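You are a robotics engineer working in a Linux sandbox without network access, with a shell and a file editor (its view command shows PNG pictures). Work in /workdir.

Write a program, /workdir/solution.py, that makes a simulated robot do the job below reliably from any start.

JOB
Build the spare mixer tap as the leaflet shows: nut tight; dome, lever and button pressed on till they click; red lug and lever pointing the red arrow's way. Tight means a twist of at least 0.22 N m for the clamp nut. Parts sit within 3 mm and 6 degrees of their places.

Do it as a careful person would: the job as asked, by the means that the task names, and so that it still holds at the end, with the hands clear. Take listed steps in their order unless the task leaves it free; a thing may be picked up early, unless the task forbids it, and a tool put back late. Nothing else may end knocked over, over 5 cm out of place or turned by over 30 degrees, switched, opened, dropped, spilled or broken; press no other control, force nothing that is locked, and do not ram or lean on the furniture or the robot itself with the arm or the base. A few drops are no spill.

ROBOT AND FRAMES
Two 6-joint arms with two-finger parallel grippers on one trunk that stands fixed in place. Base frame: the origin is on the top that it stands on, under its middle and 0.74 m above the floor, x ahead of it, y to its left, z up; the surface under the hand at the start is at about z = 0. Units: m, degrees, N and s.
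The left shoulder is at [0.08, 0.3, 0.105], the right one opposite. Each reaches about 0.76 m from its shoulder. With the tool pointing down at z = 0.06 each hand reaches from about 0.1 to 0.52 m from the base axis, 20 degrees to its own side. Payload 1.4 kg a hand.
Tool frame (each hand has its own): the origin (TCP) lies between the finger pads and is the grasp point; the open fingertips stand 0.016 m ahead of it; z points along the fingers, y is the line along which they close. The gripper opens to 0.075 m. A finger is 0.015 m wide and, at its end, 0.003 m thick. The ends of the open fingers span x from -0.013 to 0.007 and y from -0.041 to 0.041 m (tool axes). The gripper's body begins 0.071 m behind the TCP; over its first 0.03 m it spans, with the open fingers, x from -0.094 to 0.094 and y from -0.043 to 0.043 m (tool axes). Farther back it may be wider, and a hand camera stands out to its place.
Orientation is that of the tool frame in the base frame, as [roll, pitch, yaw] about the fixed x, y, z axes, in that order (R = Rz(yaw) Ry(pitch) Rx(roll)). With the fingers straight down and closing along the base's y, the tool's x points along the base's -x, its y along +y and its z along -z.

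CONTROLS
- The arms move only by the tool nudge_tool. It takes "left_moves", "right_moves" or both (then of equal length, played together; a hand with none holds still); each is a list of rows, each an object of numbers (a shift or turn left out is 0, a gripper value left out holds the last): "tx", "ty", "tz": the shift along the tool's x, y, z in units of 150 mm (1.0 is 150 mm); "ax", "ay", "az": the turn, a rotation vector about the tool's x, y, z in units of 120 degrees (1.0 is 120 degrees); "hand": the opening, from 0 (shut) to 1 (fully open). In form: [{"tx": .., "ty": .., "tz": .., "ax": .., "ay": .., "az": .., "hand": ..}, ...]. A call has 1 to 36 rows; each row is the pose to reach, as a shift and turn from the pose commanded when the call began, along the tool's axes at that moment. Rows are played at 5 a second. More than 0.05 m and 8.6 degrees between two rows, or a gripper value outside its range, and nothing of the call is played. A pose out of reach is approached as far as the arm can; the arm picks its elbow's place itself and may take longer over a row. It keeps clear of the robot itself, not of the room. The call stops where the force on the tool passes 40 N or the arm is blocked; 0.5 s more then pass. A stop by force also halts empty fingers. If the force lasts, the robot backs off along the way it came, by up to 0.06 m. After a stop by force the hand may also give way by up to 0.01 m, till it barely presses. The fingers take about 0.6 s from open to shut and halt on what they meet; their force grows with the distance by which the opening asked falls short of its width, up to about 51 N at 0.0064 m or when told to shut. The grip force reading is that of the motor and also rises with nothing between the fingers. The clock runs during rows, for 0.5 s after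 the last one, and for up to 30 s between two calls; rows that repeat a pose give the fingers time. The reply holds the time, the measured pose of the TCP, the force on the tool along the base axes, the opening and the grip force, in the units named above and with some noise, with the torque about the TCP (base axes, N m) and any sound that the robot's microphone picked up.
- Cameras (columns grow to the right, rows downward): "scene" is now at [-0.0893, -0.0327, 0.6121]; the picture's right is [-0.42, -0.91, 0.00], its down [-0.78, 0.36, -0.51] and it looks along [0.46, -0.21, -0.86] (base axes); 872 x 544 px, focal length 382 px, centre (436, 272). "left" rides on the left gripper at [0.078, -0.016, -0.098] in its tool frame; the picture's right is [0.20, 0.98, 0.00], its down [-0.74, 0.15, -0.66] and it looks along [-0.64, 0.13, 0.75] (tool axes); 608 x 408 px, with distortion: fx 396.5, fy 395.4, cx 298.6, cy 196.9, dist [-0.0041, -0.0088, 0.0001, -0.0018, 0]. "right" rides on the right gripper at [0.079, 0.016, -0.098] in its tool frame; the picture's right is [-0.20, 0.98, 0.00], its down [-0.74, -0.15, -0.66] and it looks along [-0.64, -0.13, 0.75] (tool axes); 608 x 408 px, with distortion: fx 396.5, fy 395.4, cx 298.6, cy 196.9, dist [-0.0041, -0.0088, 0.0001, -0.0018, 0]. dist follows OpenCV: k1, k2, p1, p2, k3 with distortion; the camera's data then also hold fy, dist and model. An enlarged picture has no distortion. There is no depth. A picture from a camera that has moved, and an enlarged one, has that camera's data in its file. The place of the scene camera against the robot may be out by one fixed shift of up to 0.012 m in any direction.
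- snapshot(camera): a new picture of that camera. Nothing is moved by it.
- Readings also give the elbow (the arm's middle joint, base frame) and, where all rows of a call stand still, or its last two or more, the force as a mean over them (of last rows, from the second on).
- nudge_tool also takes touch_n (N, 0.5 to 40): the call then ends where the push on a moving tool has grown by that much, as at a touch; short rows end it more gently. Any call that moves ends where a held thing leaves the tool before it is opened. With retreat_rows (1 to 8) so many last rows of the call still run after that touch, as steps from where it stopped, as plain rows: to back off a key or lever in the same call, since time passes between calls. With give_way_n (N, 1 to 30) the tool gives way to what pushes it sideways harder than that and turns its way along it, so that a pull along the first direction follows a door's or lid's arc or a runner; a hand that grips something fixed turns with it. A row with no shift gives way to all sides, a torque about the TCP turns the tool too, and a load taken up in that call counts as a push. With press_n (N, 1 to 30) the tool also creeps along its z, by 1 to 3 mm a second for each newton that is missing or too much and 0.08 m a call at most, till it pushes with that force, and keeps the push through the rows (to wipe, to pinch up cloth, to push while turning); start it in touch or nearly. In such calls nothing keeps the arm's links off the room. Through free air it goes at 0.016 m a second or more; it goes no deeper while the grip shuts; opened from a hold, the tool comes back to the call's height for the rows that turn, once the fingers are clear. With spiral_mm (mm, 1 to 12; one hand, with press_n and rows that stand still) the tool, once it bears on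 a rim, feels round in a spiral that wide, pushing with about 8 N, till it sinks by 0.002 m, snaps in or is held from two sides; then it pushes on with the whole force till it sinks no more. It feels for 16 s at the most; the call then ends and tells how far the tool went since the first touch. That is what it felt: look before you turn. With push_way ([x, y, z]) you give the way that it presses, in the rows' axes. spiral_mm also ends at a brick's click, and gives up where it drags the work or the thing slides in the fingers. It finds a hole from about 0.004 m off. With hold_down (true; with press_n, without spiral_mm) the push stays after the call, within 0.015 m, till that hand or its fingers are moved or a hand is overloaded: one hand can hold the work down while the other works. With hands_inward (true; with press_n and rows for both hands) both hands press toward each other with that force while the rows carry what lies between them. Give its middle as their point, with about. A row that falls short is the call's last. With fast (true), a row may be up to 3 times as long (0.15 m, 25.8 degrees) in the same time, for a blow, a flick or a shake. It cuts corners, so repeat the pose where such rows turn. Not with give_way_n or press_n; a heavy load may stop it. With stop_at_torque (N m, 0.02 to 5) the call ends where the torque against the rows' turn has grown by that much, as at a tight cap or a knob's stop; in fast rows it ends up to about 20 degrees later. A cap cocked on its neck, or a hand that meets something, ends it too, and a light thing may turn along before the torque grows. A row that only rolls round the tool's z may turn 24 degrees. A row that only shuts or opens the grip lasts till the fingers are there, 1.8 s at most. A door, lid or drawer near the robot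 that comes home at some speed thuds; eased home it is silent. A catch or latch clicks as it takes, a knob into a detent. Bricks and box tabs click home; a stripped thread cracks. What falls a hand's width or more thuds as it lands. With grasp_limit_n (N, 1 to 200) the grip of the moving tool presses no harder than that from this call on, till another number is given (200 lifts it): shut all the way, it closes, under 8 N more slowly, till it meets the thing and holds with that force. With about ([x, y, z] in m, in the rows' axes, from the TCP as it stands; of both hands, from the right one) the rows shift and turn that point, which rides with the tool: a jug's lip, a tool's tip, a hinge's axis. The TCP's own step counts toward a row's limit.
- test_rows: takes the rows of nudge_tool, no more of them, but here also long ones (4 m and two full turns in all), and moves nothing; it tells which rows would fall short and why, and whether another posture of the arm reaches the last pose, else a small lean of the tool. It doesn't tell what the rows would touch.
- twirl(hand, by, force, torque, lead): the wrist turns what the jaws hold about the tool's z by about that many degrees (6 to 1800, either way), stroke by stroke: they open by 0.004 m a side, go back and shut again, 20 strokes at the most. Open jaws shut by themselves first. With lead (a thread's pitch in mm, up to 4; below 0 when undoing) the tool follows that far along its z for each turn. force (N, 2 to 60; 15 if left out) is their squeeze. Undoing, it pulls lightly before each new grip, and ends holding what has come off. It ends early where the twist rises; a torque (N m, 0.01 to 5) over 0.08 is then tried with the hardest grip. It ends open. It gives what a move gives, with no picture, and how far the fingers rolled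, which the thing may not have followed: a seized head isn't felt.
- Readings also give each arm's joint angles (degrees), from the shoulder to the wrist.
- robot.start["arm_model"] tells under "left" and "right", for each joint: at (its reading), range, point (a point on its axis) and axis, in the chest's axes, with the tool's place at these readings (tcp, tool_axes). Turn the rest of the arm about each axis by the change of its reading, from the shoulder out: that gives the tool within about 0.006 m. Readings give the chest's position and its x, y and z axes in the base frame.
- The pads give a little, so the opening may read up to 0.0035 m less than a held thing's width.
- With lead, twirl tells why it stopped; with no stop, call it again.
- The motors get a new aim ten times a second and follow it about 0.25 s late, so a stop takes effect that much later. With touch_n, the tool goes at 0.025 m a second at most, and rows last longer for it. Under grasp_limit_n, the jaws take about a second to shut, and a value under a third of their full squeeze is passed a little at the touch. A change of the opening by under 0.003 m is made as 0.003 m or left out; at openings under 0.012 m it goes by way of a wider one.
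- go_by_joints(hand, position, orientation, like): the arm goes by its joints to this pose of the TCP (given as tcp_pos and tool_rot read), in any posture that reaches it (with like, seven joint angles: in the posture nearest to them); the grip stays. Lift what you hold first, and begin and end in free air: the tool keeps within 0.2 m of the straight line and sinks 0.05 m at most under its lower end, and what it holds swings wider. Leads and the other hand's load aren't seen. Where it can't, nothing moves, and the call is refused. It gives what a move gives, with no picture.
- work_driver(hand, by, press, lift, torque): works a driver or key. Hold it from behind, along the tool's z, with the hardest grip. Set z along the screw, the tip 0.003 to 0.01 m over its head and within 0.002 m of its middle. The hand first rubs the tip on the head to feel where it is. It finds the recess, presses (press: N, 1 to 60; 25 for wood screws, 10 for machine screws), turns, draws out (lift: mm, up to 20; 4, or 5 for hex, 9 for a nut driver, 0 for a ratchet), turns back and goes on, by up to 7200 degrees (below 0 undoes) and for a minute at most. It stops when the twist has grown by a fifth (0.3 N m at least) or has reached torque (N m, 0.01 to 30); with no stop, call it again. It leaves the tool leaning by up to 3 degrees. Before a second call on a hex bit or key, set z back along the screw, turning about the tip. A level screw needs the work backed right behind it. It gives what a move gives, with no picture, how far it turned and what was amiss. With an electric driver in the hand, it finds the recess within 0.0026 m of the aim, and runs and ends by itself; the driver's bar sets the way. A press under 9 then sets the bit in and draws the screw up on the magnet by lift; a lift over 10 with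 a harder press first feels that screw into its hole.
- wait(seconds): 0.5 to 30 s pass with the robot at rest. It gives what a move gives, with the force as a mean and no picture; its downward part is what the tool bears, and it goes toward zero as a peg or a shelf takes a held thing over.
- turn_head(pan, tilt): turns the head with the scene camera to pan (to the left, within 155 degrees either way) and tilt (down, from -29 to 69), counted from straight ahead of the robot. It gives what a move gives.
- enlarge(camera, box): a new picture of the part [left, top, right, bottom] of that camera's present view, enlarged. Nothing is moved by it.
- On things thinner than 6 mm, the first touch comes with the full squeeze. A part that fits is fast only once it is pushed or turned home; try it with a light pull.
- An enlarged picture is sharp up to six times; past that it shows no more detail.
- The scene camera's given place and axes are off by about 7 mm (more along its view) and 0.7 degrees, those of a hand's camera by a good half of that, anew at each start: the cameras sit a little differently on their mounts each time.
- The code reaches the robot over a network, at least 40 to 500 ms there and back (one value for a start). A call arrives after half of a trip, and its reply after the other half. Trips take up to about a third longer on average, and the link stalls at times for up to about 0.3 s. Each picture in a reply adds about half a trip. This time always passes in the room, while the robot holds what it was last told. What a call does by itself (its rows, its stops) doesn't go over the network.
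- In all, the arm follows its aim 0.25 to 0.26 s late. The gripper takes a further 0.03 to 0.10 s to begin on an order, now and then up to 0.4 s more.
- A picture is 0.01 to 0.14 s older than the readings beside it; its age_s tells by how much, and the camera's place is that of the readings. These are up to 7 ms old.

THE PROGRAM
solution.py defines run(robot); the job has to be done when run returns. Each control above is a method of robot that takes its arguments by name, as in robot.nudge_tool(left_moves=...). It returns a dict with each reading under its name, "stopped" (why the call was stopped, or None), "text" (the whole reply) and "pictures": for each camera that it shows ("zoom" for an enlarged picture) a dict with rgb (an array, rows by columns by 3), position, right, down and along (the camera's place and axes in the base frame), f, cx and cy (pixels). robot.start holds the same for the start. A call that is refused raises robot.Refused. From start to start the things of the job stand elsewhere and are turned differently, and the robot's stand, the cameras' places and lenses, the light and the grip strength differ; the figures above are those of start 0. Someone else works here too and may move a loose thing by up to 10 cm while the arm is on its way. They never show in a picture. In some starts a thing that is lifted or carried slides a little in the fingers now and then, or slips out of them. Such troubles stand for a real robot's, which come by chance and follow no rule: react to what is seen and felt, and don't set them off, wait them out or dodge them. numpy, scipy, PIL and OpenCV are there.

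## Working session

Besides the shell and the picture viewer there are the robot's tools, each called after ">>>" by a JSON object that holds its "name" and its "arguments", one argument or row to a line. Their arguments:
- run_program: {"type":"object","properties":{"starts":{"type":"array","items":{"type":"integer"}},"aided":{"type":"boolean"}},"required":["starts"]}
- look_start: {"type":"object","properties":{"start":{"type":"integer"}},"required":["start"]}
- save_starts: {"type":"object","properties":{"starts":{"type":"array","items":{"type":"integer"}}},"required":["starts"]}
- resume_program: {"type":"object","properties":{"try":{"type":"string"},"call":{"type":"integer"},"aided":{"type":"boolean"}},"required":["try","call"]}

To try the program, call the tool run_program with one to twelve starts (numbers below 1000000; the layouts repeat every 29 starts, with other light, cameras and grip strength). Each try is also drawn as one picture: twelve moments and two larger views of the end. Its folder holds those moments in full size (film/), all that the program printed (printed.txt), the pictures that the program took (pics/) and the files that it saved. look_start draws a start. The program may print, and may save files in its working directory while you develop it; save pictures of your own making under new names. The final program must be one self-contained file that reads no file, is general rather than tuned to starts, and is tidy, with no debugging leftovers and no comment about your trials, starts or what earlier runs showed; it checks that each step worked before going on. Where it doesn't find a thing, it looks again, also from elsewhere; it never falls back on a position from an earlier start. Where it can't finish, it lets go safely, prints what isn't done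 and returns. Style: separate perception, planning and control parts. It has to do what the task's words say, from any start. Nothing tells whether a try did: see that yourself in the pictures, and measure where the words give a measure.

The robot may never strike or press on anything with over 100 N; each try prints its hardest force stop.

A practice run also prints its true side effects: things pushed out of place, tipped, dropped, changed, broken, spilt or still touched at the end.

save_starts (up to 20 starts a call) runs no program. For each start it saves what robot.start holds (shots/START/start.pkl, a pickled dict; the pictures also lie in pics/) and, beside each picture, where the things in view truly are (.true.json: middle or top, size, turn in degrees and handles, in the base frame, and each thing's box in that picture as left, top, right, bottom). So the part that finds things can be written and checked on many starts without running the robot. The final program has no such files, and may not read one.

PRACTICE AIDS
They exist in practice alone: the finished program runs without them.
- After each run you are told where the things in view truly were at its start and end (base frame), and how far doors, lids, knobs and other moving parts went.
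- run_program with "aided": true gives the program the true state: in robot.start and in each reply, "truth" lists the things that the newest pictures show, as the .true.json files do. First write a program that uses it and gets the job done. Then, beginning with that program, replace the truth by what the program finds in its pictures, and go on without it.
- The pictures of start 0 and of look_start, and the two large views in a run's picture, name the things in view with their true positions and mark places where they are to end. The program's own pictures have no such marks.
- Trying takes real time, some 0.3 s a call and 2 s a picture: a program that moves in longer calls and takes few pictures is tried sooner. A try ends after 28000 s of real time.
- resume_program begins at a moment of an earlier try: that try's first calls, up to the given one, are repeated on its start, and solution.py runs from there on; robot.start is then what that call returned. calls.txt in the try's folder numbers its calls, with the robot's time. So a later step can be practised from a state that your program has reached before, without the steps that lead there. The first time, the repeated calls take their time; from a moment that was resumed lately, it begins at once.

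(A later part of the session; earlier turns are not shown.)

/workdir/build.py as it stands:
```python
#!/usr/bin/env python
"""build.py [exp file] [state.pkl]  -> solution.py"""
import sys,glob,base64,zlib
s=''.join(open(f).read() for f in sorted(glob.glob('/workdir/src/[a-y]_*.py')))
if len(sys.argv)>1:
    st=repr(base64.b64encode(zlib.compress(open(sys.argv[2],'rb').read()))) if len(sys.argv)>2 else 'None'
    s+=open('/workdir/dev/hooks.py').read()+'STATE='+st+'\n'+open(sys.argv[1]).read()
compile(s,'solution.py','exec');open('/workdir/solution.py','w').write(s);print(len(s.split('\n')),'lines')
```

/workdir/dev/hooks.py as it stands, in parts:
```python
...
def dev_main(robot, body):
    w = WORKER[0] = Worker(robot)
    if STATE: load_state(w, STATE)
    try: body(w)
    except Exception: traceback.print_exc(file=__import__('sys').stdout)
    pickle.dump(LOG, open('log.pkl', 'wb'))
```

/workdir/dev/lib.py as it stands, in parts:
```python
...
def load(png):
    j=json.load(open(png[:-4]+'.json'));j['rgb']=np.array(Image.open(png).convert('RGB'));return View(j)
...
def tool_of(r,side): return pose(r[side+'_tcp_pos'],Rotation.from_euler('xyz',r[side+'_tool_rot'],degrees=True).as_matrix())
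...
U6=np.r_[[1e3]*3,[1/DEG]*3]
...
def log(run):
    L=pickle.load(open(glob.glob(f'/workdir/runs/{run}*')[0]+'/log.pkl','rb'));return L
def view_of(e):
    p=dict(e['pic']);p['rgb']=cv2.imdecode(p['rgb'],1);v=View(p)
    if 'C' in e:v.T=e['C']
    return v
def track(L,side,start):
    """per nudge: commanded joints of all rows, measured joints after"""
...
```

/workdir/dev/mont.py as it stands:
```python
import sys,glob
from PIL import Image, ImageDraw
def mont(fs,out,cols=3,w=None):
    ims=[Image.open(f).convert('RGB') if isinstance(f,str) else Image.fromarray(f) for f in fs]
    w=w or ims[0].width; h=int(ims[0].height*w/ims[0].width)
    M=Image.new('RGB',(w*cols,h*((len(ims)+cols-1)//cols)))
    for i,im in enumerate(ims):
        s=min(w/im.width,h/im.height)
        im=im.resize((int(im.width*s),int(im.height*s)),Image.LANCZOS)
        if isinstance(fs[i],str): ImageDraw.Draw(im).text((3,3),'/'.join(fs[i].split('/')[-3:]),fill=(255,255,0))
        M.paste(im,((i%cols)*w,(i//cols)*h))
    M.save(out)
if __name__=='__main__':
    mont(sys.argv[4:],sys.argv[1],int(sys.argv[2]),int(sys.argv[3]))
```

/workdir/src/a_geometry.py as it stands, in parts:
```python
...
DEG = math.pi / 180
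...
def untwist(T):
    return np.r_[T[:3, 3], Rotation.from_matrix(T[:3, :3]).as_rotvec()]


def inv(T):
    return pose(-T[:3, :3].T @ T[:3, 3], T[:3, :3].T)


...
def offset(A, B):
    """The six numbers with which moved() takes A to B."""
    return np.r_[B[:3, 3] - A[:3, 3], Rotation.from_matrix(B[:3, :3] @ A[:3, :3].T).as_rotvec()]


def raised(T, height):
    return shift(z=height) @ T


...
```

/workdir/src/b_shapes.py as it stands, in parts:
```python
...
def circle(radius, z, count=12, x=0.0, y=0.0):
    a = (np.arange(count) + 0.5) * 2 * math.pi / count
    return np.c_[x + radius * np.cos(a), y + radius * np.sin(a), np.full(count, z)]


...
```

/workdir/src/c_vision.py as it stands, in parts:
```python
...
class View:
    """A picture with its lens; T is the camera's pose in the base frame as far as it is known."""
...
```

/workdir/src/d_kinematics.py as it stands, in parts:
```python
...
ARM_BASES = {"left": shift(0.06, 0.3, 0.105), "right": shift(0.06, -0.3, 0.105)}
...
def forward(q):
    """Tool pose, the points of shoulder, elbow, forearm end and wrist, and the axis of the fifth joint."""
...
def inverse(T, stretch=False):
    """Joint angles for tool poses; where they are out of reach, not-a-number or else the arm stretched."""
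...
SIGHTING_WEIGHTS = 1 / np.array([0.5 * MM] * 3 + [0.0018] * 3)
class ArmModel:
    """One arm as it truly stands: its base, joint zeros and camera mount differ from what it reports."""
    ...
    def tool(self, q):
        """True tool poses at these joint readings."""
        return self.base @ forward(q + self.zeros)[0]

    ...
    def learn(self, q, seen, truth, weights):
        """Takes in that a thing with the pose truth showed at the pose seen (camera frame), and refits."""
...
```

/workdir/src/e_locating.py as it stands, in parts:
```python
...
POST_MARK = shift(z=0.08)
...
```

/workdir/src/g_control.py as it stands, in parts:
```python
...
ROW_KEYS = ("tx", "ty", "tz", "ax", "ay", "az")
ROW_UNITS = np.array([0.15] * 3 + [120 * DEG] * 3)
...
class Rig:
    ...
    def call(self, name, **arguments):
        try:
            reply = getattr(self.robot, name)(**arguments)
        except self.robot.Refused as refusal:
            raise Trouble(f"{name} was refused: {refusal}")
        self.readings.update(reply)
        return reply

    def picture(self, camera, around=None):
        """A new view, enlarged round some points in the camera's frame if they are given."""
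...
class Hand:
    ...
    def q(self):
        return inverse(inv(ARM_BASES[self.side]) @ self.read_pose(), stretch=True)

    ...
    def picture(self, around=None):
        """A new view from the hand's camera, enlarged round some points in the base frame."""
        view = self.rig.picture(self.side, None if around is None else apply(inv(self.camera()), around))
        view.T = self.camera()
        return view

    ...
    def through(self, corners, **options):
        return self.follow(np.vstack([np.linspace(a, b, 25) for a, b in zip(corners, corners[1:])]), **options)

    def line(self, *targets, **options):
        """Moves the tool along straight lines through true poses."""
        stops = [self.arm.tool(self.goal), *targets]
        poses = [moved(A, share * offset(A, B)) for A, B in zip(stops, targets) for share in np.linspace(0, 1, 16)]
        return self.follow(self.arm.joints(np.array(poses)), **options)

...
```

```bash
cd /workdir/dev; cat > v.py <<'E'
from lib import *
np.set_printoptions(precision=2)
for run,s in(('008_start24',24),):
  L=log(run);st=pickle.load(open(f'../shots/{s}/start.pkl','rb'))
  for side in('left','right'):
    X=inv(tool_of(st,side))@View(st['pictures'][side]).told
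    for n,c,m,e in track(L,side,st):
        if n<len(L) and L[n]['name'] in('enlarge','snapshot') and L[n].get('side')==side:
            m2=inverse(inv(ARM_BASES[side])@view_of(L[n]).told@inv(X))
            print(n,side[0],L[n]['pic']['age_s'],'last',(c[-1]-c[-2])/DEG,'cmd-q',(c[-1]-m)/DEG,'then',(m2-m)/DEG,offset(forward(m)[0],forward(m2)[0])[:3]*1e3)
E
python v.py; sed -n 30,50p ../runs/008_start24/calls.txt
```

```text
3 l 0.044 last [0. 0. 0. 0. 0. 0.] cmd-q [ 1.56  0.02 -0.18  0.33 -1.34  1.32] then [-0.71 -0.09  0.29 -0.22  0.53 -0.66] [ 0.71 -0.54 -0.83]
5 l 0.045 last [0. 0. 0. 0. 0. 0.] cmd-q [ 1.32 -0.06 -0.2   0.35 -1.02  1.06] then [-0.34 -0.07  0.3  -0.23  0.24 -0.35] [ 0.62 -0.19 -0.96]
7 l 0.027 last [-2.68  2.14 -0.48  0.18  0.05 -2.62] cmd-q [-0.19  0.59 -0.75  0.37  0.44 -0.34] then [-0.04  0.16 -0.08 -0.1   0.07 -0.04] [ 0.69 -0.48 -0.48]
9 l 0.021 last [ 1.1  -0.39  0.74 -0.58 -0.87  3.26] cmd-q [ 0.24 -0.2   0.16 -0.31 -0.38  0.42] then [ 0.33  0.38 -0.1  -0.02 -0.26  0.24] [ 0.87  0.87 -0.55]
11 l 0.034 last [-6.29 -0.78 -0.83  0.99  4.13 -7.51] cmd-q [-0.02  0.07 -1.01  0.94  0.39 -0.18] then [ 0.35 -0.26  0.23 -0.17 -0.13  0.25] [ 0.62  0.8  -0.33]
13 l 0.045 last [-1.69  1.98  0.39 -1.39  2.68 -3.56] cmd-q [-0.02  0.29  0.02 -0.08  0.11 -0.46] then [ 0.16 -0.16  0.25 -0.27 -0.01  0.11] [ 0.62  0.55 -0.44]
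15 l 0.039 last [ 0.64  0.93 -1.15  0.95  0.14 -2.58] cmd-q [-0.05  0.59 -0.43  0.29  0.21 -0.34] then [ 0.06  0.07  0.18 -0.38  0.02  0.08] [ 0.58 -0.35 -1.13]
33 l 0.037 last [ 0.16  1.91  1.88 -2.64 -1.31  2.78] cmd-q [ 0.29  0.6   0.13 -0.61 -0.14  0.3 ] then [ 0.16  0.14  0.03 -0.2  -0.1  -0.08] [ 0.36  0.65 -0.5 ]
41 l 0.028 last [-1.62  0.92 -0.26  0.48 -0.17  0.55] cmd-q [-0.34 -0.11 -0.21 -0.12 -0.25  0.07] then [ 0.4   0.06  0.05 -0.1  -0.3   0.29] [ 1.18  0.96 -0.28]
45 l 0.049 last [-0.11  0.59 -0.43 -0.46 -0.64  0.51] cmd-q [-0.17  0.01 -0.12 -0.47 -0.49 -0.12] then [ 0.41  0.15 -0.07  0.04 -0.27  0.27] [ 1.18  1.1  -0.22]
49 l 0.041 last [ 0.67  0.5  -0.55  0.76 -0.67  0.95] cmd-q [ 0.21 -0.1  -0.08 -0.22 -0.47  0.1 ] then [ 0.33  0.16 -0.08  0.02 -0.22  0.25] [ 1.1   0.79 -0.23]
53 l 0.042 last [ 0.52  0.49 -0.59  0.1  -0.51 -0.46] cmd-q [ 0.19 -0.09 -0.35  0.   -0.43 -0.04] then [ 0.39  0.12 -0.12  0.03 -0.2   0.29] [1.43 1.12 0.18]
60 l 0.045 last [ 0.77 -0.39 -1.14  1.95 -0.17  0.86] cmd-q [ 0.   -0.34 -0.33  0.05 -0.29  0.09] then [ 0.35  0.24 -0.12  0.02 -0.22  0.3 ] [ 1.24  0.87 -0.34]
63 l 0.04 last [ 2.12  0.36 -0.16 -0.33  0.38 -0.55] cmd-q [ 0.07  0.37 -0.23 -0.17  0.14 -0.48] then [ 0.05  0.18 -0.03 -0.11 -0.   -0.11] [ 0.23  0.49 -0.77]
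70 l 0.044 last [-2.    0.45  0.22  0.29 -0.03  0.15] cmd-q [-0.46 -0.3  -0.45 -0.37 -0.34 -0.39] then [ 0.32 -0.03  0.06 -0.08 -0.24  0.25] [0.8  0.78 0.01]
74 l 0.032 last [ 0.65 -0.02  0.09  0.   -0.09  0.69] cmd-q [ 0.06 -0.63 -0.22 -0.77 -0.46  0.09] then [ 0.3   0.14 -0.05 -0.06 -0.18  0.18] [ 1.18  0.64 -0.32]
78 l 0.043 last [-0.56 -0.56  0.51 -0.42 -0.08 -0.5 ] cmd-q [-0.23 -0.7  -0.25 -0.59 -0.44 -0.17] then [ 0.42  0.04  0.06 -0.04 -0.2   0.32] [ 1.07  1.43 -0.41]
82 l 0.022 last [ 0.51 -0.48  0.64 -0.55  0.49  0.56] cmd-q [-0.06 -0.66 -0.2  -0.51 -0.59 -0.01] then [ 0.31  0.01  0.02 -0.02 -0.36  0.35] [0.65 0.47 0.02]
92 l 0.029 last [ 0.53 -0.38 -1.23  1.79 -0.1   0.58] cmd-q [ 0.14 -0.54 -0.06  0.1  -0.17  0.46] then [ 0.41  0.1  -0.03  0.01 -0.28  0.38] [ 1.06  1.11 -0.21]
18 r 0.041 last [0. 0. 0. 0. 0. 0.] cmd-q [-0.42 -0.07 -0.06  0.12  0.64 -0.6 ] then [-0.13 -0.02 -0.1   0.06  0.11 -0.17] [-0.25 -0.06  0.43]
20 r 0.042 last [0. 0. 0. 0. 0. 0.] cmd-q [ 0.15 -0.3  -0.01  0.11 -0.09  0.14] then [-0.06 -0.05 -0.05  0.01  0.    0.  ] [-0.2  -0.08  0.32]
22 r 0.02 last [ 1.78  1.86 -1.18  0.08  0.46 -0.84] cmd-q [ 0.1   0.72 -1.    0.52  0.11 -0.14] then [-0.    0.21 -0.37  0.27  0.03  0.05] [0.03 0.17 0.19]
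24 r 0.043 last [ 1.73 -1.75  3.09 -2.45 -2.5   2.81] cmd-q [ 0.2  -0.47  0.29 -0.13 -0.2   0.19] then [ 0.2   0.   -0.04 -0.02  0.13  0.04] [-1.36  0.96  0.13]
26 r 0.019 last [ 0.12  2.13 -2.81  2.55 -0.22  3.67] cmd-q [ 0.    0.11  0.14 -0.23  0.05 -0.22] then [ 0.04 -0.05 -0.02  0.07 -0.03  0.06] [-0.25 -0.05  0.49]
28 r 0.019 last [-0.86 -0.42  0.76 -0.4   1.29 -3.3 ] cmd-q [-0.36 -0.22  0.11 -0.27  0.58 -0.21] then [ 0.03  0.2  -0.36  0.4   0.01  0.06] [-0.14  0.2   0.18]
30 r 0.039 last [-0.12  1.64 -2.25 -0.17 -0.15  3.05] cmd-q [-0.1   0.19 -0.34 -0.2  -0.45  0.5 ] then [ 0.14  0.2  -0.37  0.19 -0.01  0.12] [-0.03  1.21  0.32]
96 r 0.048 last [ 1.98  1.03  2.03 -1.14 -1.33  1.5 ] cmd-q [-0.35  0.42 -0.15 -0.24 -0.02 -0.2 ] then [-0.07 -0.03 -0.09  0.08  0.05 -0.11] [ 0.11 -0.17  0.47]
103 r 0.028 last [ 1.13  1.68 -2.39  0.71  0.59 -0.99] cmd-q [ 0.11  0.32 -0.28  0.08  0.2  -0.19] then [-0.06  0.65 -1.13  0.71  0.23  0.04] [ 0.02  0.34 -0.37]
107 r 0.046 last [ 0.59 -0.86  0.95 -0.68 -0.72  0.52] cmd-q [ 0.16  0.19 -0.46  0.19 -0.34  0.29] then [ 0.03  0.79 -1.36  0.75  0.11  0.07] [-0.11  0.92 -0.46]
111 r 0.022 last [-0.47  0.48 -0.6   0.51 -0.61  0.68] cmd-q [-0.18  0.28 -0.44  0.11 -0.04  0.24] then [-0.04  0.43 -0.82  0.42  0.13  0.08] [0.16 0.44 0.14]
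115 r 0.04 last [-0.57  0.12 -0.21 -0.48  0.47  0.72] cmd-q [-0.12  0.55 -1.31  0.56 -0.18  0.06] then [ 0.06  0.44 -0.87  0.45  0.03  0.06] [-0.27  0.73  0.25]
125 r 0.035 last [-0.19 -0.64 -0.46  1.15  0.1  -0.18] cmd-q [-0.17 -0.17 -0.91  0.72  0.37 -0.33] then [ 0.    0.18 -0.55  0.37  0.08  0.08] [-0.02  0.57  1.19]
129 r 0.032 last [-0.82  0.12  0.5  -0.25 -0.52  2.02] cmd-q [-0.16  0.05  0.03  0.05 -0.25  0.44] then [ 0.12 -0.22  0.31 -0.03 -0.23  0.1 ] [-1.13  0.04  0.02]
137 r 0.017 last [ 0.87  0.62 -0.42  0.08 -0.19 -1.5 ] cmd-q [ 0.49  0.29 -0.13 -1.03 -0.97 -0.34] then [-0.01  0.05 -0.02  0.03  0.01 -0.04] [ 0.05 -0.07 -0.31]
141 r 0.041 last [ 0.01 -0.27  0.25 -0.78 -0.01 -0.04] cmd-q [ 0.4  -0.32 -0.56 -3.2  -0.25 -0.16] then [ 0.01  0.12 -0.28  0.11  0.02 -0.02] [0.11 0.43 0.41]
145 r 0.043 last [ 0.42 -0.54 -0.2   0.   -0.21 -0.58] cmd-q [ 0.08 -0.85 -1.19 -2.54 -1.73 -0.29] then [-0.03  0.09 -0.09  0.05  0.05  0.  ] [ 0.13  0.08 -0.37]
149 r 0.023 last [ 0.08 -0.14  0.7  -0.7  -0.16  0.55] cmd-q [ 0.19 -1.2  -0.94 -2.52 -2.25 -0.03] then [ 0.01  0.12 -0.25  0.13 -0.04  0.03] [0.15 0.2  0.26]
159 r 0.02 last [ 0.45 -0.85 -0.36  1.14 -0.42  0.39] cmd-q [ 0.15 -0.6  -0.05  0.1  -0.32  0.17] then [-0.03  0.14 -0.21  0.11  0.   -0.03] [ 0.35  0.27 -0.02]
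162 r 0.047 last [-1.    1.94 -0.56  0.74  2.42 -3.26] cmd-q [-0.13  0.37 -0.07  0.17  0.36 -0.05] then [-0.03  0.18 -0.42  0.31  0.09  0.09] [0.05 0.08 0.38]
30 52.1 s nudge_tool
31 52.4 s snapshot
32 57.7 s nudge_tool
33 60.2 s nudge_tool
34 60.4 s enlarge
35 62.1 s nudge_tool
36 63.0 s nudge_tool
37 64.0 s nudge_tool
38 65.0 s nudge_tool
39 66.7 s nudge_tool
40 68.5 s nudge_tool
41 72.1 s nudge_tool
42 72.4 s enlarge
43 73.6 s nudge_tool
44 74.6 s nudge_tool
45 75.6 s nudge_tool
46 75.8 s enlarge
47 77.0 s nudge_tool
48 78.0 s nudge_tool
49 79.0 s nudge_tool
50 79.2 s enlarge
```

```bash
cd /workdir; cat > dev/exp2.py <<'E'
def body(w):
    rng=np.random.default_rng(1)
    for h in w.hands.values():
        h.picture();w.rig.call('wait',seconds=.5);h.picture()
    q0={'left':np.array([0,5,-12,77,-10,20])*DEG,'right':np.array([5,35,-55,85,20,-30])*DEG}
    for s,h in w.hands.items(): h.through([h.q(),q0[s]])
    cmd=dict(q0)
    for k in range(26):
        rows={}
        for s,h in w.hands.items():
            cmd[s]=cmd[s]+rng.normal(size=6)*DEG*[1.5,.3,.3,.15,.6][k%5]
            T=ARM_BASES[s]@forward(cmd[s])[0]
            rows[s+'_moves']=[dict(zip(ROW_KEYS,map(float,untwist(inv(h.aim)@T)/ROW_UNITS)))];h.aim=T
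        w.rig.call('nudge_tool',**rows)
        for j in range(2):w.rig.call('wait',seconds=.5)
        if k%5==0:
            for h in w.hands.values():h.picture()
            w.rig.call('wait',seconds=.5)
def run(robot): dev_main(robot,body)
E
python build.py dev/exp2.py
```

```text
1576 lines
```

>>> {"name": "run_program", "arguments": {
  "starts": [24],
  "aided": true
}}

```text
start 24: the program ran to its end; ended at 113 s after 104 calls; force stops 0; side effects: none; picture: runs/009_start24/film.png
truly, at the start (base frame, m): mixer tap body middle [0.32, 0.121, 0.064], turned 94.0 degrees; deck gasket middle [0.357, 0.384, 0.016], turned -16.0 degrees; deck plate middle [0.382, 0.472, 0.02], turned -16.0 degrees; bearing ring middle [0.307, -0.294, 0.004], turned -164.0 degrees; swivel spout middle [0.468, -0.307, 0.023], turned -29.0 degrees; bearing ring middle [0.46, 0.075, 0.004], turned -19.0 degrees; tap cartridge middle [0.185, 0.181, 0.026], turned 105.0 degrees; clamp nut middle [0.116, 0.023, 0.009], turned 92.0 degrees; dome cover middle [0.278, -0.098, 0.013], turned -102.0 degrees; steel lever middle [0.147, -0.167, 0.017], turned -81.0 degrees; lever button middle [0.12, 0.134, 0.005], turned -176.0 degrees; spout stand middle [0.437, -0.223, 0.029], turned -93.0 degrees; plate rest middle [0.369, 0.428, 0.007], turned -106.0 degrees; leaflet middle [0.604, 0.17, 0.133], turned -90.0 degrees
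truly, at the end (base frame, m): mixer tap body middle [0.32, 0.121, 0.064], turned 94.0 degrees; deck gasket middle [0.357, 0.384, 0.016], turned -16.0 degrees; deck plate middle [0.382, 0.472, 0.02], turned -16.0 degrees; bearing ring middle [0.307, -0.294, 0.004], turned -164.0 degrees; swivel spout middle [0.468, -0.307, 0.023], turned -29.0 degrees; bearing ring middle [0.46, 0.075, 0.004], turned -19.0 degrees; tap cartridge middle [0.185, 0.181, 0.026], turned 105.0 degrees; clamp nut middle [0.116, 0.023, 0.009], turned 92.0 degrees; dome cover middle [0.278, -0.098, 0.013], turned -102.0 degrees; steel lever middle [0.147, -0.167, 0.017], turned -81.0 degrees; lever button middle [0.12, 0.134, 0.005], turned -176.0 degrees; spout stand middle [0.437, -0.223, 0.029], turned -93.0 degrees; plate rest middle [0.369, 0.428, 0.007], turned -106.0 degrees; leaflet middle [0.604, 0.17, 0.133], turned -90.0 degrees
```

```bash
cd /workdir/dev; cat > v.py <<'E'
from lib import *
np.set_printoptions(precision=2)
L=log('009_start24');st=pickle.load(open(f'../shots/24/start.pkl','rb'))
for side in('left','right'):
    X=inv(tool_of(st,side))@View(st['pictures'][side]).told
    for i,e in enumerate(L):
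        if e.get('side')==side:
            nxt=[f for f in L[i:] if 'time_s' in f['r']][0]
            print(e['n'],offset(X,inv(tool_of(nxt['r'],side))@view_of(e).told)*U6)
    prev=None
    for n,c,m,e in track(L,side,st)[1:(16 if side=='left' else 9)]:
        ms=[inverse(inv(ARM_BASES[side])@tool_of(L[n-1+j]['r'],side)) for j in range(3)]
        print(n,side[0],'d',(c[-1]-c[-2])/DEG,'cmd-q',*[(c[-1]-m)/DEG for m in ms])
    print([ (L[n-1]['r'][side+'_joint angles']) for n in (n,n+1,n+2)],ms[-1]/DEG)
E
python v.py
```

```text
1 [-0.03  0.07 -0.    0.01 -0.   -0.06]
3 [-0.03  0.07 -0.    0.02 -0.   -0.06]
12 [ 0.08  0.43  0.6  -0.01 -0.03 -0.1 ]
30 [-0.06  0.45  0.59  0.08 -0.1  -0.05]
48 [-0.11  0.46  0.98  0.09 -0.05 -0.06]
66 [-0.17  0.42  0.74  0.04  0.   -0.07]
84 [-0.09  0.42  0.82  0.07 -0.06 -0.09]
102 [ 0.1   0.18  0.77  0.01 -0.07 -0.11]
9 l d [ 0.32  1.43  0.3  -1.75  1.56  0.47] cmd-q [ 0.43  0.24  0.04 -0.12  0.1   0.4 ] [ 0.24 -0.1   0.2  -0.28  0.18  0.36] [ 0.22 -0.02  0.11 -0.19  0.22  0.35]
15 l d [-0.22 -0.05 -0.14  0.18  0.01 -0.09] cmd-q [ 0.21 -0.07  0.08 -0.07  0.1   0.37] [ 0.17 -0.07  0.09 -0.08  0.12  0.34] [ 0.17 -0.09  0.11 -0.08  0.12  0.34]
18 l d [-0.81 -0.57 -0.05 -0.13  0.06  0.07] cmd-q [-0.08 -0.63  0.26 -0.32  0.11  0.2 ] [-0.08 -0.65  0.29 -0.32  0.11  0.2 ] [-0.06 -0.66  0.32 -0.34  0.1   0.22]
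21 l d [-0.08 -0.25  0.03  0.02 -0.18 -0.1 ] cmd-q [-0.1  -0.32  0.23 -0.02  0.14 -0.11] [-0.1  -0.29  0.24 -0.01  0.01 -0.01] [-0.1  -0.29  0.24 -0.01  0.01 -0.01]
24 l d [ 0.36  0.53  0.19 -0.49  0.44 -0.3 ] cmd-q [ 0.19  0.2  -0.12  0.07 -0.04 -0.18] [ 0.21  0.21 -0.15  0.1  -0.05 -0.17] [ 0.19  0.18 -0.11  0.07  0.02 -0.1 ]
27 l d [ 0.08  0.41 -1.47 -1.66  0.3  -0.7 ] cmd-q [ 0.15  0.25 -0.39  0.07  0.16  0.01] [ 0.11  0.21 -0.33  0.04  0.18 -0.02] [ 0.11  0.21 -0.33  0.04  0.18 -0.02]
33 l d [-0.24  0.23  0.08  0.27 -0.1  -0.44] cmd-q [ 0.07  0.19 -0.07  0.18 -0.   -0.04] [ 0.07  0.1   0.03  0.08 -0.04 -0.05] [ 0.02  0.06  0.08  0.03  0.08 -0.1 ]
36 l d [ 0.27  0.2  -0.19 -0.    0.13  0.14] cmd-q [ 0.09  0.22 -0.16  0.12  0.21  0.04] [ 0.09  0.22 -0.16  0.12  0.21  0.04] [ 0.09  0.22 -0.16  0.12  0.21  0.04]
39 l d [-0.02  0.   -0.21  0.05 -0.1   0.13] cmd-q [ 0.07  0.22 -0.37  0.17  0.11  0.17] [ 0.07  0.22 -0.37  0.17  0.11  0.17] [ 0.07  0.22 -0.37  0.17  0.11  0.17]
42 l d [ 1.05 -0.07 -0.41  0.09 -0.11  0.51] cmd-q [ 0.39  0.18 -0.54  0.32 -0.33  0.34] [ 0.3   0.05 -0.39  0.16 -0.23  0.24] [ 0.3   0.05 -0.39  0.16 -0.23  0.24]
45 l d [ 2.29 -2.29 -3.7   0.93  3.82 -1.5 ] cmd-q [ 0.23  0.09 -0.69  0.4   0.03 -0.12] [ 0.13  0.07 -0.68  0.39  0.08 -0.03] [ 0.13  0.07 -0.68  0.39  0.08 -0.03]
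51 l d [-0.12  0.08 -0.05 -0.25 -0.1  -0.29] cmd-q [ 0.22  0.06 -0.45  0.08 -0.14 -0.2 ] [ 0.15  0.12 -0.48  0.13 -0.07 -0.25] [ 0.15  0.12 -0.48  0.13 -0.07 -0.25]
54 l d [ 0.15 -0.13 -0.07  0.13  0.08 -0.35] cmd-q [ 0.18 -0.05 -0.02 -0.04 -0.01 -0.22] [ 0.2  -0.07  0.   -0.04 -0.02 -0.21] [ 0.2  -0.07  0.   -0.04 -0.02 -0.21]
57 l d [-0.18  0.02 -0.32 -0.    0.13 -0.04] cmd-q [ 0.07  0.01 -0.18  0.06  0.14 -0.07] [ 0.05  0.01 -0.17  0.06  0.15 -0.09] [ 0.05  0.01 -0.17  0.06  0.15 -0.09]
60 l d [-0.36 -0.08 -0.04  0.07 -0.02  0.1 ] cmd-q [-0.15 -0.07  0.15 -0.05  0.16  0.1 ] [-0.17 -0.07  0.15 -0.05  0.17  0.08] [-0.17 -0.07  0.15 -0.05  0.17  0.08]
[[-2.8, 4.4, 0.0, 71.9, 74.3, 85.6, -17.8], [-2.9, 4.4, 0.0, 71.9, 74.3, 85.6, -17.8], [-2.9, 4.4, 0.0, 71.9, 74.3, 85.6, -17.8]] [  2.85   4.37 -18.04  74.29  -4.44  17.73]
4 [-0.03  0.13  0.1  -0.01 -0.01  0.08]
6 [-0.03  0.03  0.1  -0.01 -0.01  0.08]
13 [-0.74  0.04 -0.07  0.02  0.07  0.05]
31 [-0.26  0.02 -0.14 -0.08  0.    0.02]
49 [-0.27 -0.14  0.08 -0.09  0.05  0.01]
67 [-0.27  0.1  -0.07 -0.03  0.06  0.02]
85 [-0.44 -0.05 -0.32 -0.04  0.01 -0.03]
103 [-0.32  0.04  0.2  -0.04 -0.02 -0.02]
9 r d [-1.01  0.67  0.75  0.24 -0.16  1.02] cmd-q [-0.19  0.16 -0.29  0.2   0.14  0.29] [-0.18  0.24 -0.42  0.29  0.04  0.38] [-0.18  0.24 -0.42  0.29  0.04  0.38]
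15 r d [-0.23 -0.08  0.   -0.08  0.39  0.3 ] cmd-q [-0.03  0.59 -1.48  0.87  0.2   0.32] [-0.    0.36 -1.13  0.6   0.15  0.39] [-0.    0.36 -1.13  0.6   0.15  0.39]
18 r d [ 0.64 -0.33 -0.11  0.61  0.19  0.2 ] cmd-q [ 0.26 -0.35  0.55 -0.4   0.31  0.14] [ 0.28 -0.35  0.47 -0.33  0.31  0.16] [ 0.26 -0.35  0.47 -0.32  0.31  0.15]
21 r d [-0.01 -0.14 -0.01  0.01  0.01 -0.08] cmd-q [ 0.1  -0.36  0.3  -0.28  0.29 -0.06] [ 0.1  -0.36  0.3  -0.28  0.29 -0.06] [ 0.1  -0.4   0.39 -0.33  0.29 -0.06]
24 r d [ 0.53 -0.64  0.55 -0.01 -0.75 -0.19] cmd-q [ 0.04 -0.17 -0.43  0.35 -0.06 -0.05] [ 0.07 -0.2  -0.41  0.34 -0.12 -0.1 ] [ 0.07 -0.2  -0.41  0.34 -0.12 -0.1 ]
27 r d [ 0.35  1.14 -2.47  0.38  1.84 -0.45] cmd-q [ 0.03 -0.14  0.74 -0.39  0.21 -0.08] [ 0.08 -0.1   0.33 -0.24  0.24 -0.06] [ 0.08 -0.1   0.33 -0.24  0.24 -0.06]
33 r d [-0.03 -0.13  0.23  0.06 -0.49 -0.36] cmd-q [ 0.04 -0.42  0.94 -0.61 -0.13  0.15] [ 0.09 -0.34  0.28 -0.28 -0.15  0.09] [ 0.09 -0.34  0.28 -0.28 -0.15  0.09]
36 r d [ 0.26  0.08 -0.03 -0.08  0.32 -0.68] cmd-q [ 0.27 -0.03 -0.32  0.12  0.08 -0.09] [ 0.16 -0.06 -0.17  0.05  0.17 -0.12] [ 0.16 -0.06 -0.17  0.05  0.17 -0.12]
[[5.5, 35.8, 0.0, 34.0, 86.2, 68.6, -30.3], [5.5, 35.8, 0.0, 34.0, 86.2, 68.6, -30.3], [5.5, 35.8, 0.0, 33.9, 86.2, 68.6, -30.3]] [  5.54  35.82 -56.13  86.28  21.37 -30.31]
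```

```bash
cd /workdir/dev; cat > v.py <<'E'
from lib import *
np.set_printoptions(precision=2)
ALL=pickle.load(open('/tmp/board_all.pkl','rb'))
for st in ALL:
    s0=pickle.load(open(f'../shots/{st}/start.pkl','rb'))
    for side in('left','right'):
        I=[i for i in ALL[st] if i['e']['side']==side and i['sup']>.45]
        X=inv(tool_of(s0,side))@View(s0['pictures'][side]).told
        D=np.array([offset(tool_of(i['e']['r'],side)@X,i['view'].told)*U6 for i in I])
        Dt=np.array([offset(X,inv(tool_of(i['e']['r'],side))@i['view'].told)*U6 for i in I])
        print(st,side,len(I),'base',D.mean(0),D.std(0),'tool',Dt.mean(0),Dt.std(0))
        for src in 'ab':
            a=ArmModel(side,X);a.SPREAD=a.SPREAD.copy();a.SPREAD[12:15]=.004
            for i in I:
                T=tool_of(i['e']['r'],side) if src=='a' else i['view'].told@inv(X)
                a.sightings.append((inverse(inv(ARM_BASES[side])@T,True),i['T']@POST_MARK,raised(i['B'],.0043)@POST_MARK,SIGHTING_WEIGHTS))
            s=a.sightings.pop();a.learn(*s)
            R=np.array([offset(t,a.tool(q)@a.mount@seen)*U6 for q,seen,t,w in a.sightings])
            print('    ',src,R.std(0))
        if st==8 and side=='left':
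            for i,d in zip(I,D):print((inverse(inv(ARM_BASES[side])@tool_of(i['e']['r'],side))/DEG).round(),d)
E
python v.py
```

```text
8 left 18 base [ 1.27 -0.58 -0.39 -0.08  0.04 -0.03] [0.62 0.43 0.28 0.04 0.05 0.05] tool [-0.61  1.17  0.68  0.07 -0.07  0.01] [0.34 0.64 0.13 0.04 0.05 0.05]
     a [0.71 0.45 0.43 0.08 0.1  0.15]
     b [0.75 0.42 0.4  0.07 0.1  0.13]
[-82.   8.  -3.  81.  18.  -0.] [ 1.32 -0.69  0.13 -0.02  0.   -0.09]
[-48. -14.  13.  71. -11. -19.] [ 0.43 -0.11 -0.65 -0.05 -0.03 -0.01]
[-37. -25.  16.  81. -12.  30.] [ 1.16 -0.35 -0.38 -0.02  0.1  -0.03]
[-41.  -8.   7.  81. -15. -30.] [-0.36 -0.12 -0.74 -0.01 -0.01 -0.11]
[-59.   3.  -1.  81.   3.  51.] [ 1.9  -1.64 -0.32 -0.03  0.14  0.02]
[-34.  -7.   9.  73.  -8.  53.] [ 1.66 -1.02 -0.1  -0.08 -0.   -0.09]
[-65.  -4.   1.  80.  11.  24.] [ 2.06 -0.78 -0.18 -0.17  0.06 -0.02]
[-79. -41.  27.  78.  12.  17.] [ 1.54 -1.09  0.11 -0.09  0.06 -0.07]
[-39.   3.  -4.  81.  -7.  18.] [ 1.16 -0.54 -0.45 -0.02 -0.    0.05]
[-44.  -8.   9.  71.  -5.  43.] [ 2.12 -0.3  -0.42 -0.14  0.09 -0.05]
[-48. -12.  10.  78. -12.  31.] [ 1.8  -0.77 -0.45 -0.08  0.1  -0.01]
[-42.  -5.   5.  77.  -5.  -2.] [ 0.8   0.1  -0.57 -0.12  0.04 -0.1 ]
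[-43. -30.  17.  80. -13. -11.] [ 0.45 -0.31 -0.8  -0.1   0.01  0.01]
[-47. -11.  11.  74.  -5.  45.] [ 1.62 -0.7  -0.28 -0.11  0.08 -0.03]
[-65. -16.  10.  80.   3.  34.] [ 1.73 -1.13 -0.01 -0.1   0.1   0.02]
[-41.   1.   2.  78.  -9.  11.] [ 0.93 -0.07 -0.63 -0.1  -0.02 -0.04]
[-46. -14.  11.  74. -20.  11.] [ 1.43 -0.41 -0.79 -0.11  0.03  0.01]
[-42. -15.  12.  72.  -3.  10.] [ 1.18 -0.49 -0.43 -0.08  0.04  0.  ]
8 right 18 base [ 0.39  0.14 -0.1  -0.    0.07 -0.05] [0.32 0.28 0.27 0.05 0.08 0.05] tool [-0.02 -0.3   0.18 -0.04  0.    0.06] [0.36 0.36 0.22 0.06 0.08 0.06]
     a [0.63 0.55 0.33 0.1  0.11 0.14]
     b [0.6  0.56 0.28 0.08 0.06 0.12]
11 left 18 base [ 0.09  1.45 -0.23 -0.01 -0.07  0.01] [0.41 0.62 0.24 0.08 0.06 0.1 ] tool [ 1.47  0.13 -0.17 -0.09 -0.01  0.01] [0.6  0.4  0.21 0.07 0.06 0.09]
     a [0.49 0.41 0.27 0.09 0.11 0.1 ]
     b [0.54 0.36 0.23 0.06 0.08 0.13]
11 right 18 base [-0.29  0.36  0.41 -0.06 -0.03 -0.02] [0.4  0.28 0.14 0.05 0.07 0.08] tool [-0.45  0.36 -0.34  0.04  0.06 -0.  ] [0.31 0.23 0.2  0.04 0.07 0.09]
     a [0.47 0.37 0.31 0.12 0.1  0.11]
     b [0.64 0.34 0.29 0.12 0.07 0.12]
19 left 18 base [-0.67  0.24  0.09 -0.04 -0.04  0.01] [0.7  0.38 0.39 0.06 0.07 0.1 ] tool [ 0.3  -0.61 -0.25 -0.02 -0.03 -0.01] [0.54 0.61 0.35 0.07 0.06 0.1 ]
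     a [0.45 0.4  0.32 0.1  0.07 0.1 ]
     b [0.3  0.32 0.38 0.09 0.07 0.07]
19 right 18 base [-0.4  -0.07  0.39 -0.07  0.06 -0.07] [0.54 0.37 0.28 0.07 0.06 0.08] tool [-0.04  0.48 -0.45 -0.01  0.09  0.07] [0.39 0.38 0.3  0.07 0.07 0.08]
     a [0.44 0.39 0.36 0.1  0.07 0.11]
     b [0.52 0.47 0.32 0.09 0.06 0.11]
```

```bash
cd /workdir/dev; cat >> lib.py <<'E'
def scatter(sets,out,cols=3,size=420):
    ims=[]
    for title,x,y,xr,yr in sets:
        im=np.full((size*2//3,size,3),255,np.uint8);H,W=im.shape[:2]
        fx=lambda v:int((v-xr[0])/(xr[1]-xr[0])*W);fy=lambda v:int(H-(v-yr[0])/(yr[1]-yr[0])*H)
        for g in np.linspace(*xr,9):cv2.line(im,(fx(g),0),(fx(g),H),(225,225,225));cv2.putText(im,'%.2g'%g,(fx(g),H-3),0,.35,(0,0,0))
        for g in np.linspace(*yr,9):cv2.line(im,(0,fy(g)),(W,fy(g)),(225,225,225));cv2.putText(im,'%.2g'%g,(2,fy(g)),0,.35,(0,0,0))
        for a,b in zip(x,y):cv2.circle(im,(fx(np.clip(a,*xr)),fy(np.clip(b,*yr))),2,(200,0,0),-1)
        cv2.putText(im,title,(40,15),0,.5,(0,0,200));ims.append(im)
    mont(ims,out,cols,size)
def jr(r,side):
    a=np.array(r[side+'_joint angles']);s=-1 if side=='left' else 1
    return np.array([s*a[0],a[1],a[3]-90,a[4],s*(90-a[5]),s*a[6]])*DEG
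E
cat > v.py <<'E'
from lib import *
np.set_printoptions(precision=2)
L=log('009_start24');st=pickle.load(open(f'../shots/24/start.pkl','rb'))
E=[];D=[];E2=[];D2=[];DD=[]
for side in('left','right'):
    prev=None
    for n,c,m,e in track(L,side,st)[1:]:
        r=L[n+1]['r'];m=inverse(inv(ARM_BASES[side])@tool_of(r,side));j=jr(r,side)
        if prev is not None:E.append((c[-1]-m)/DEG);D.append((m-prev)/DEG);E2.append((c[-1]-j)/DEG);D2.append((j-pj)/DEG)
        prev=m;pj=j;DD.append((m-j)/DEG)
    print(side,np.mean(DD[-20:],0),np.std(DD[-20:],0))
E,D,E2,D2=map(np.array,(E,D,E2,D2))
scatter([('ik j%d'%(k+1),D[:,k],E[:,k],(-2,2),(-.8,.8)) for k in range(6)]+[('read j%d'%(k+1),D2[:,k],E2[:,k],(-2,2),(-.8,.8)) for k in range(6)],'/tmp/a.png')
E
python v.py
```

```text
left [ 0.01  0.01 -0.02 -0.   -0.   -0.  ] [0.04 0.08 0.09 0.07 0.04 0.04]
right [-0.    0.03 -0.07  0.04  0.   -0.01] [0.04 0.12 0.22 0.15 0.06 0.05]
```

View /tmp/a.png

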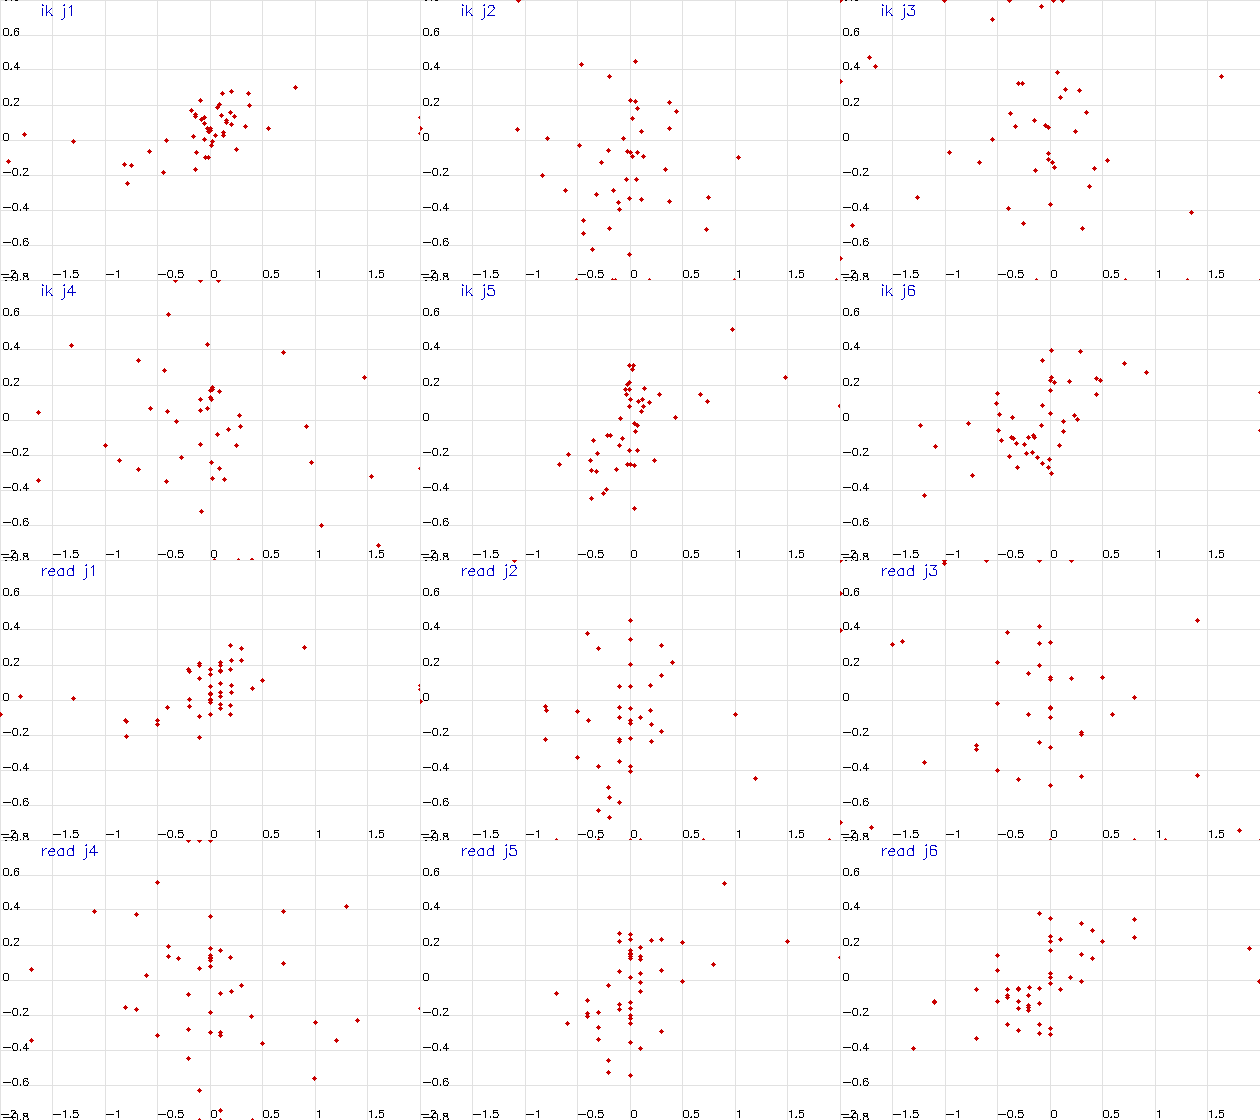

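```bash
cd /workdir/dev; cat > v.py <<'E'
from lib import *
np.set_printoptions(precision=2)
L=log('009_start24');st=pickle.load(open(f'../shots/24/start.pkl','rb'))
S=[]
for side in('left','right'):
    prev=None;E=[];D=[];P=[];M=[];E0=[]
    for n,c,m,e in track(L,side,st)[1:]:
        r=L[n+1]['r'];T=inv(ARM_BASES[side])@tool_of(r,side);C=forward(c[-1])[0]
        err=offset(T,C)*U6
        if prev is not None:E.append(err);D.append(offset(pc,C)*U6);P.append(pe);M.append(offset(prev,T)*U6);E0.append(offset(inv(ARM_BASES[side])@tool_of(e['r'],side),T)*U6)
        prev=T;pc=C;pe=err
    E,D,P,M=map(np.array,(E,D,P,M));print(side,'err mean',E.mean(0),'sd',E.std(0),'late',np.std(E0,0))
    small=np.abs(D[:,:3]).max(1)<4
    for k in range(6):
        A=np.c_[D[small,k],P[small,k],np.ones(small.sum())];x=np.linalg.lstsq(A,M[small,k],rcond=None)[0];print('  ',k,x,(M[small,k]-A@x).std().round(2),small.sum())
    S+=[('%s %d'%(side,k),M[:,k],E[:,k],(-6,6),(-3,3)) for k in range(3)]
scatter(S,'/tmp/a.png')
E
python v.py
```

```text
left err mean [-0.19  0.41  1.09  0.02 -0.21  0.15] sd [0.68 0.91 1.18 0.16 0.28 0.23] late [0.14 0.25 0.15 0.05 0.07 0.06]
   0 [0.42 0.28 0.12] 0.18 15
   1 [0.51 0.07 0.08] 0.29 15
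   2 [ 0.67  0.43 -0.05] 0.67 15
   3 [ 0.37  0.26 -0.  ] 0.09 15
   4 [0.51 0.62 0.01] 0.14 15
   5 [ 0.56  0.41 -0.  ] 0.07 15
right err mean [-0.72  0.12  1.32 -0.07 -0.15 -0.05] sd [0.64 1.11 1.74 0.21 0.21 0.21] late [0.14 0.35 0.75 0.04 0.11 0.06]
   0 [0.69 0.7  0.32] 0.55 18
   1 [ 0.77  0.48 -0.12] 0.6 18
   2 [ 0.81  1.19 -1.76] 1.56 18
   3 [ 0.66  0.31 -0.  ] 0.09 18
   4 [1.25 0.53 0.15] 0.15 18
   5 [0.68 0.62 0.06] 0.1 18
```

View /tmp/a.png

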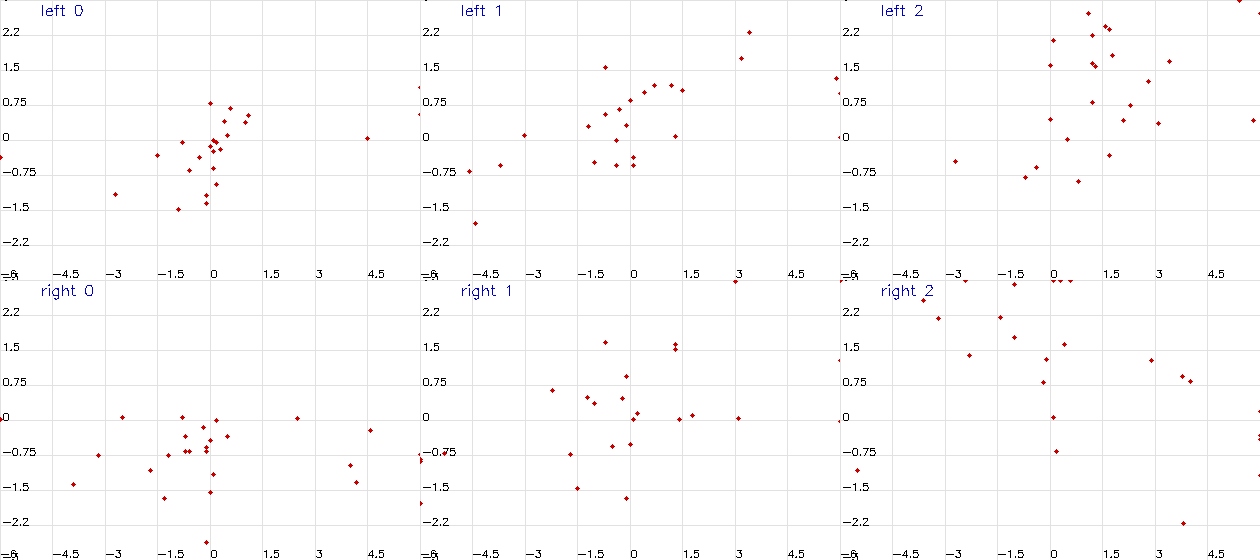

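```bash
cd /workdir/dev; cat > v.py <<'E'
from lib import *
L=log('008_start24');ims=[]
for n in (97,163):
    v=view_of(L[n-1]);ims.append(cv2.resize(v.rgb,None,fx=1.5,fy=1.5,interpolation=cv2.INTER_CUBIC))
for n in (104,126):
    v=view_of(L[n-1]);ims.append(cv2.resize(v.rgb,None,fx=1.5,fy=1.5,interpolation=cv2.INTER_CUBIC))
mont(ims,'/tmp/a.png',2,912)
E
python v.py
```

```text
(no output)
```

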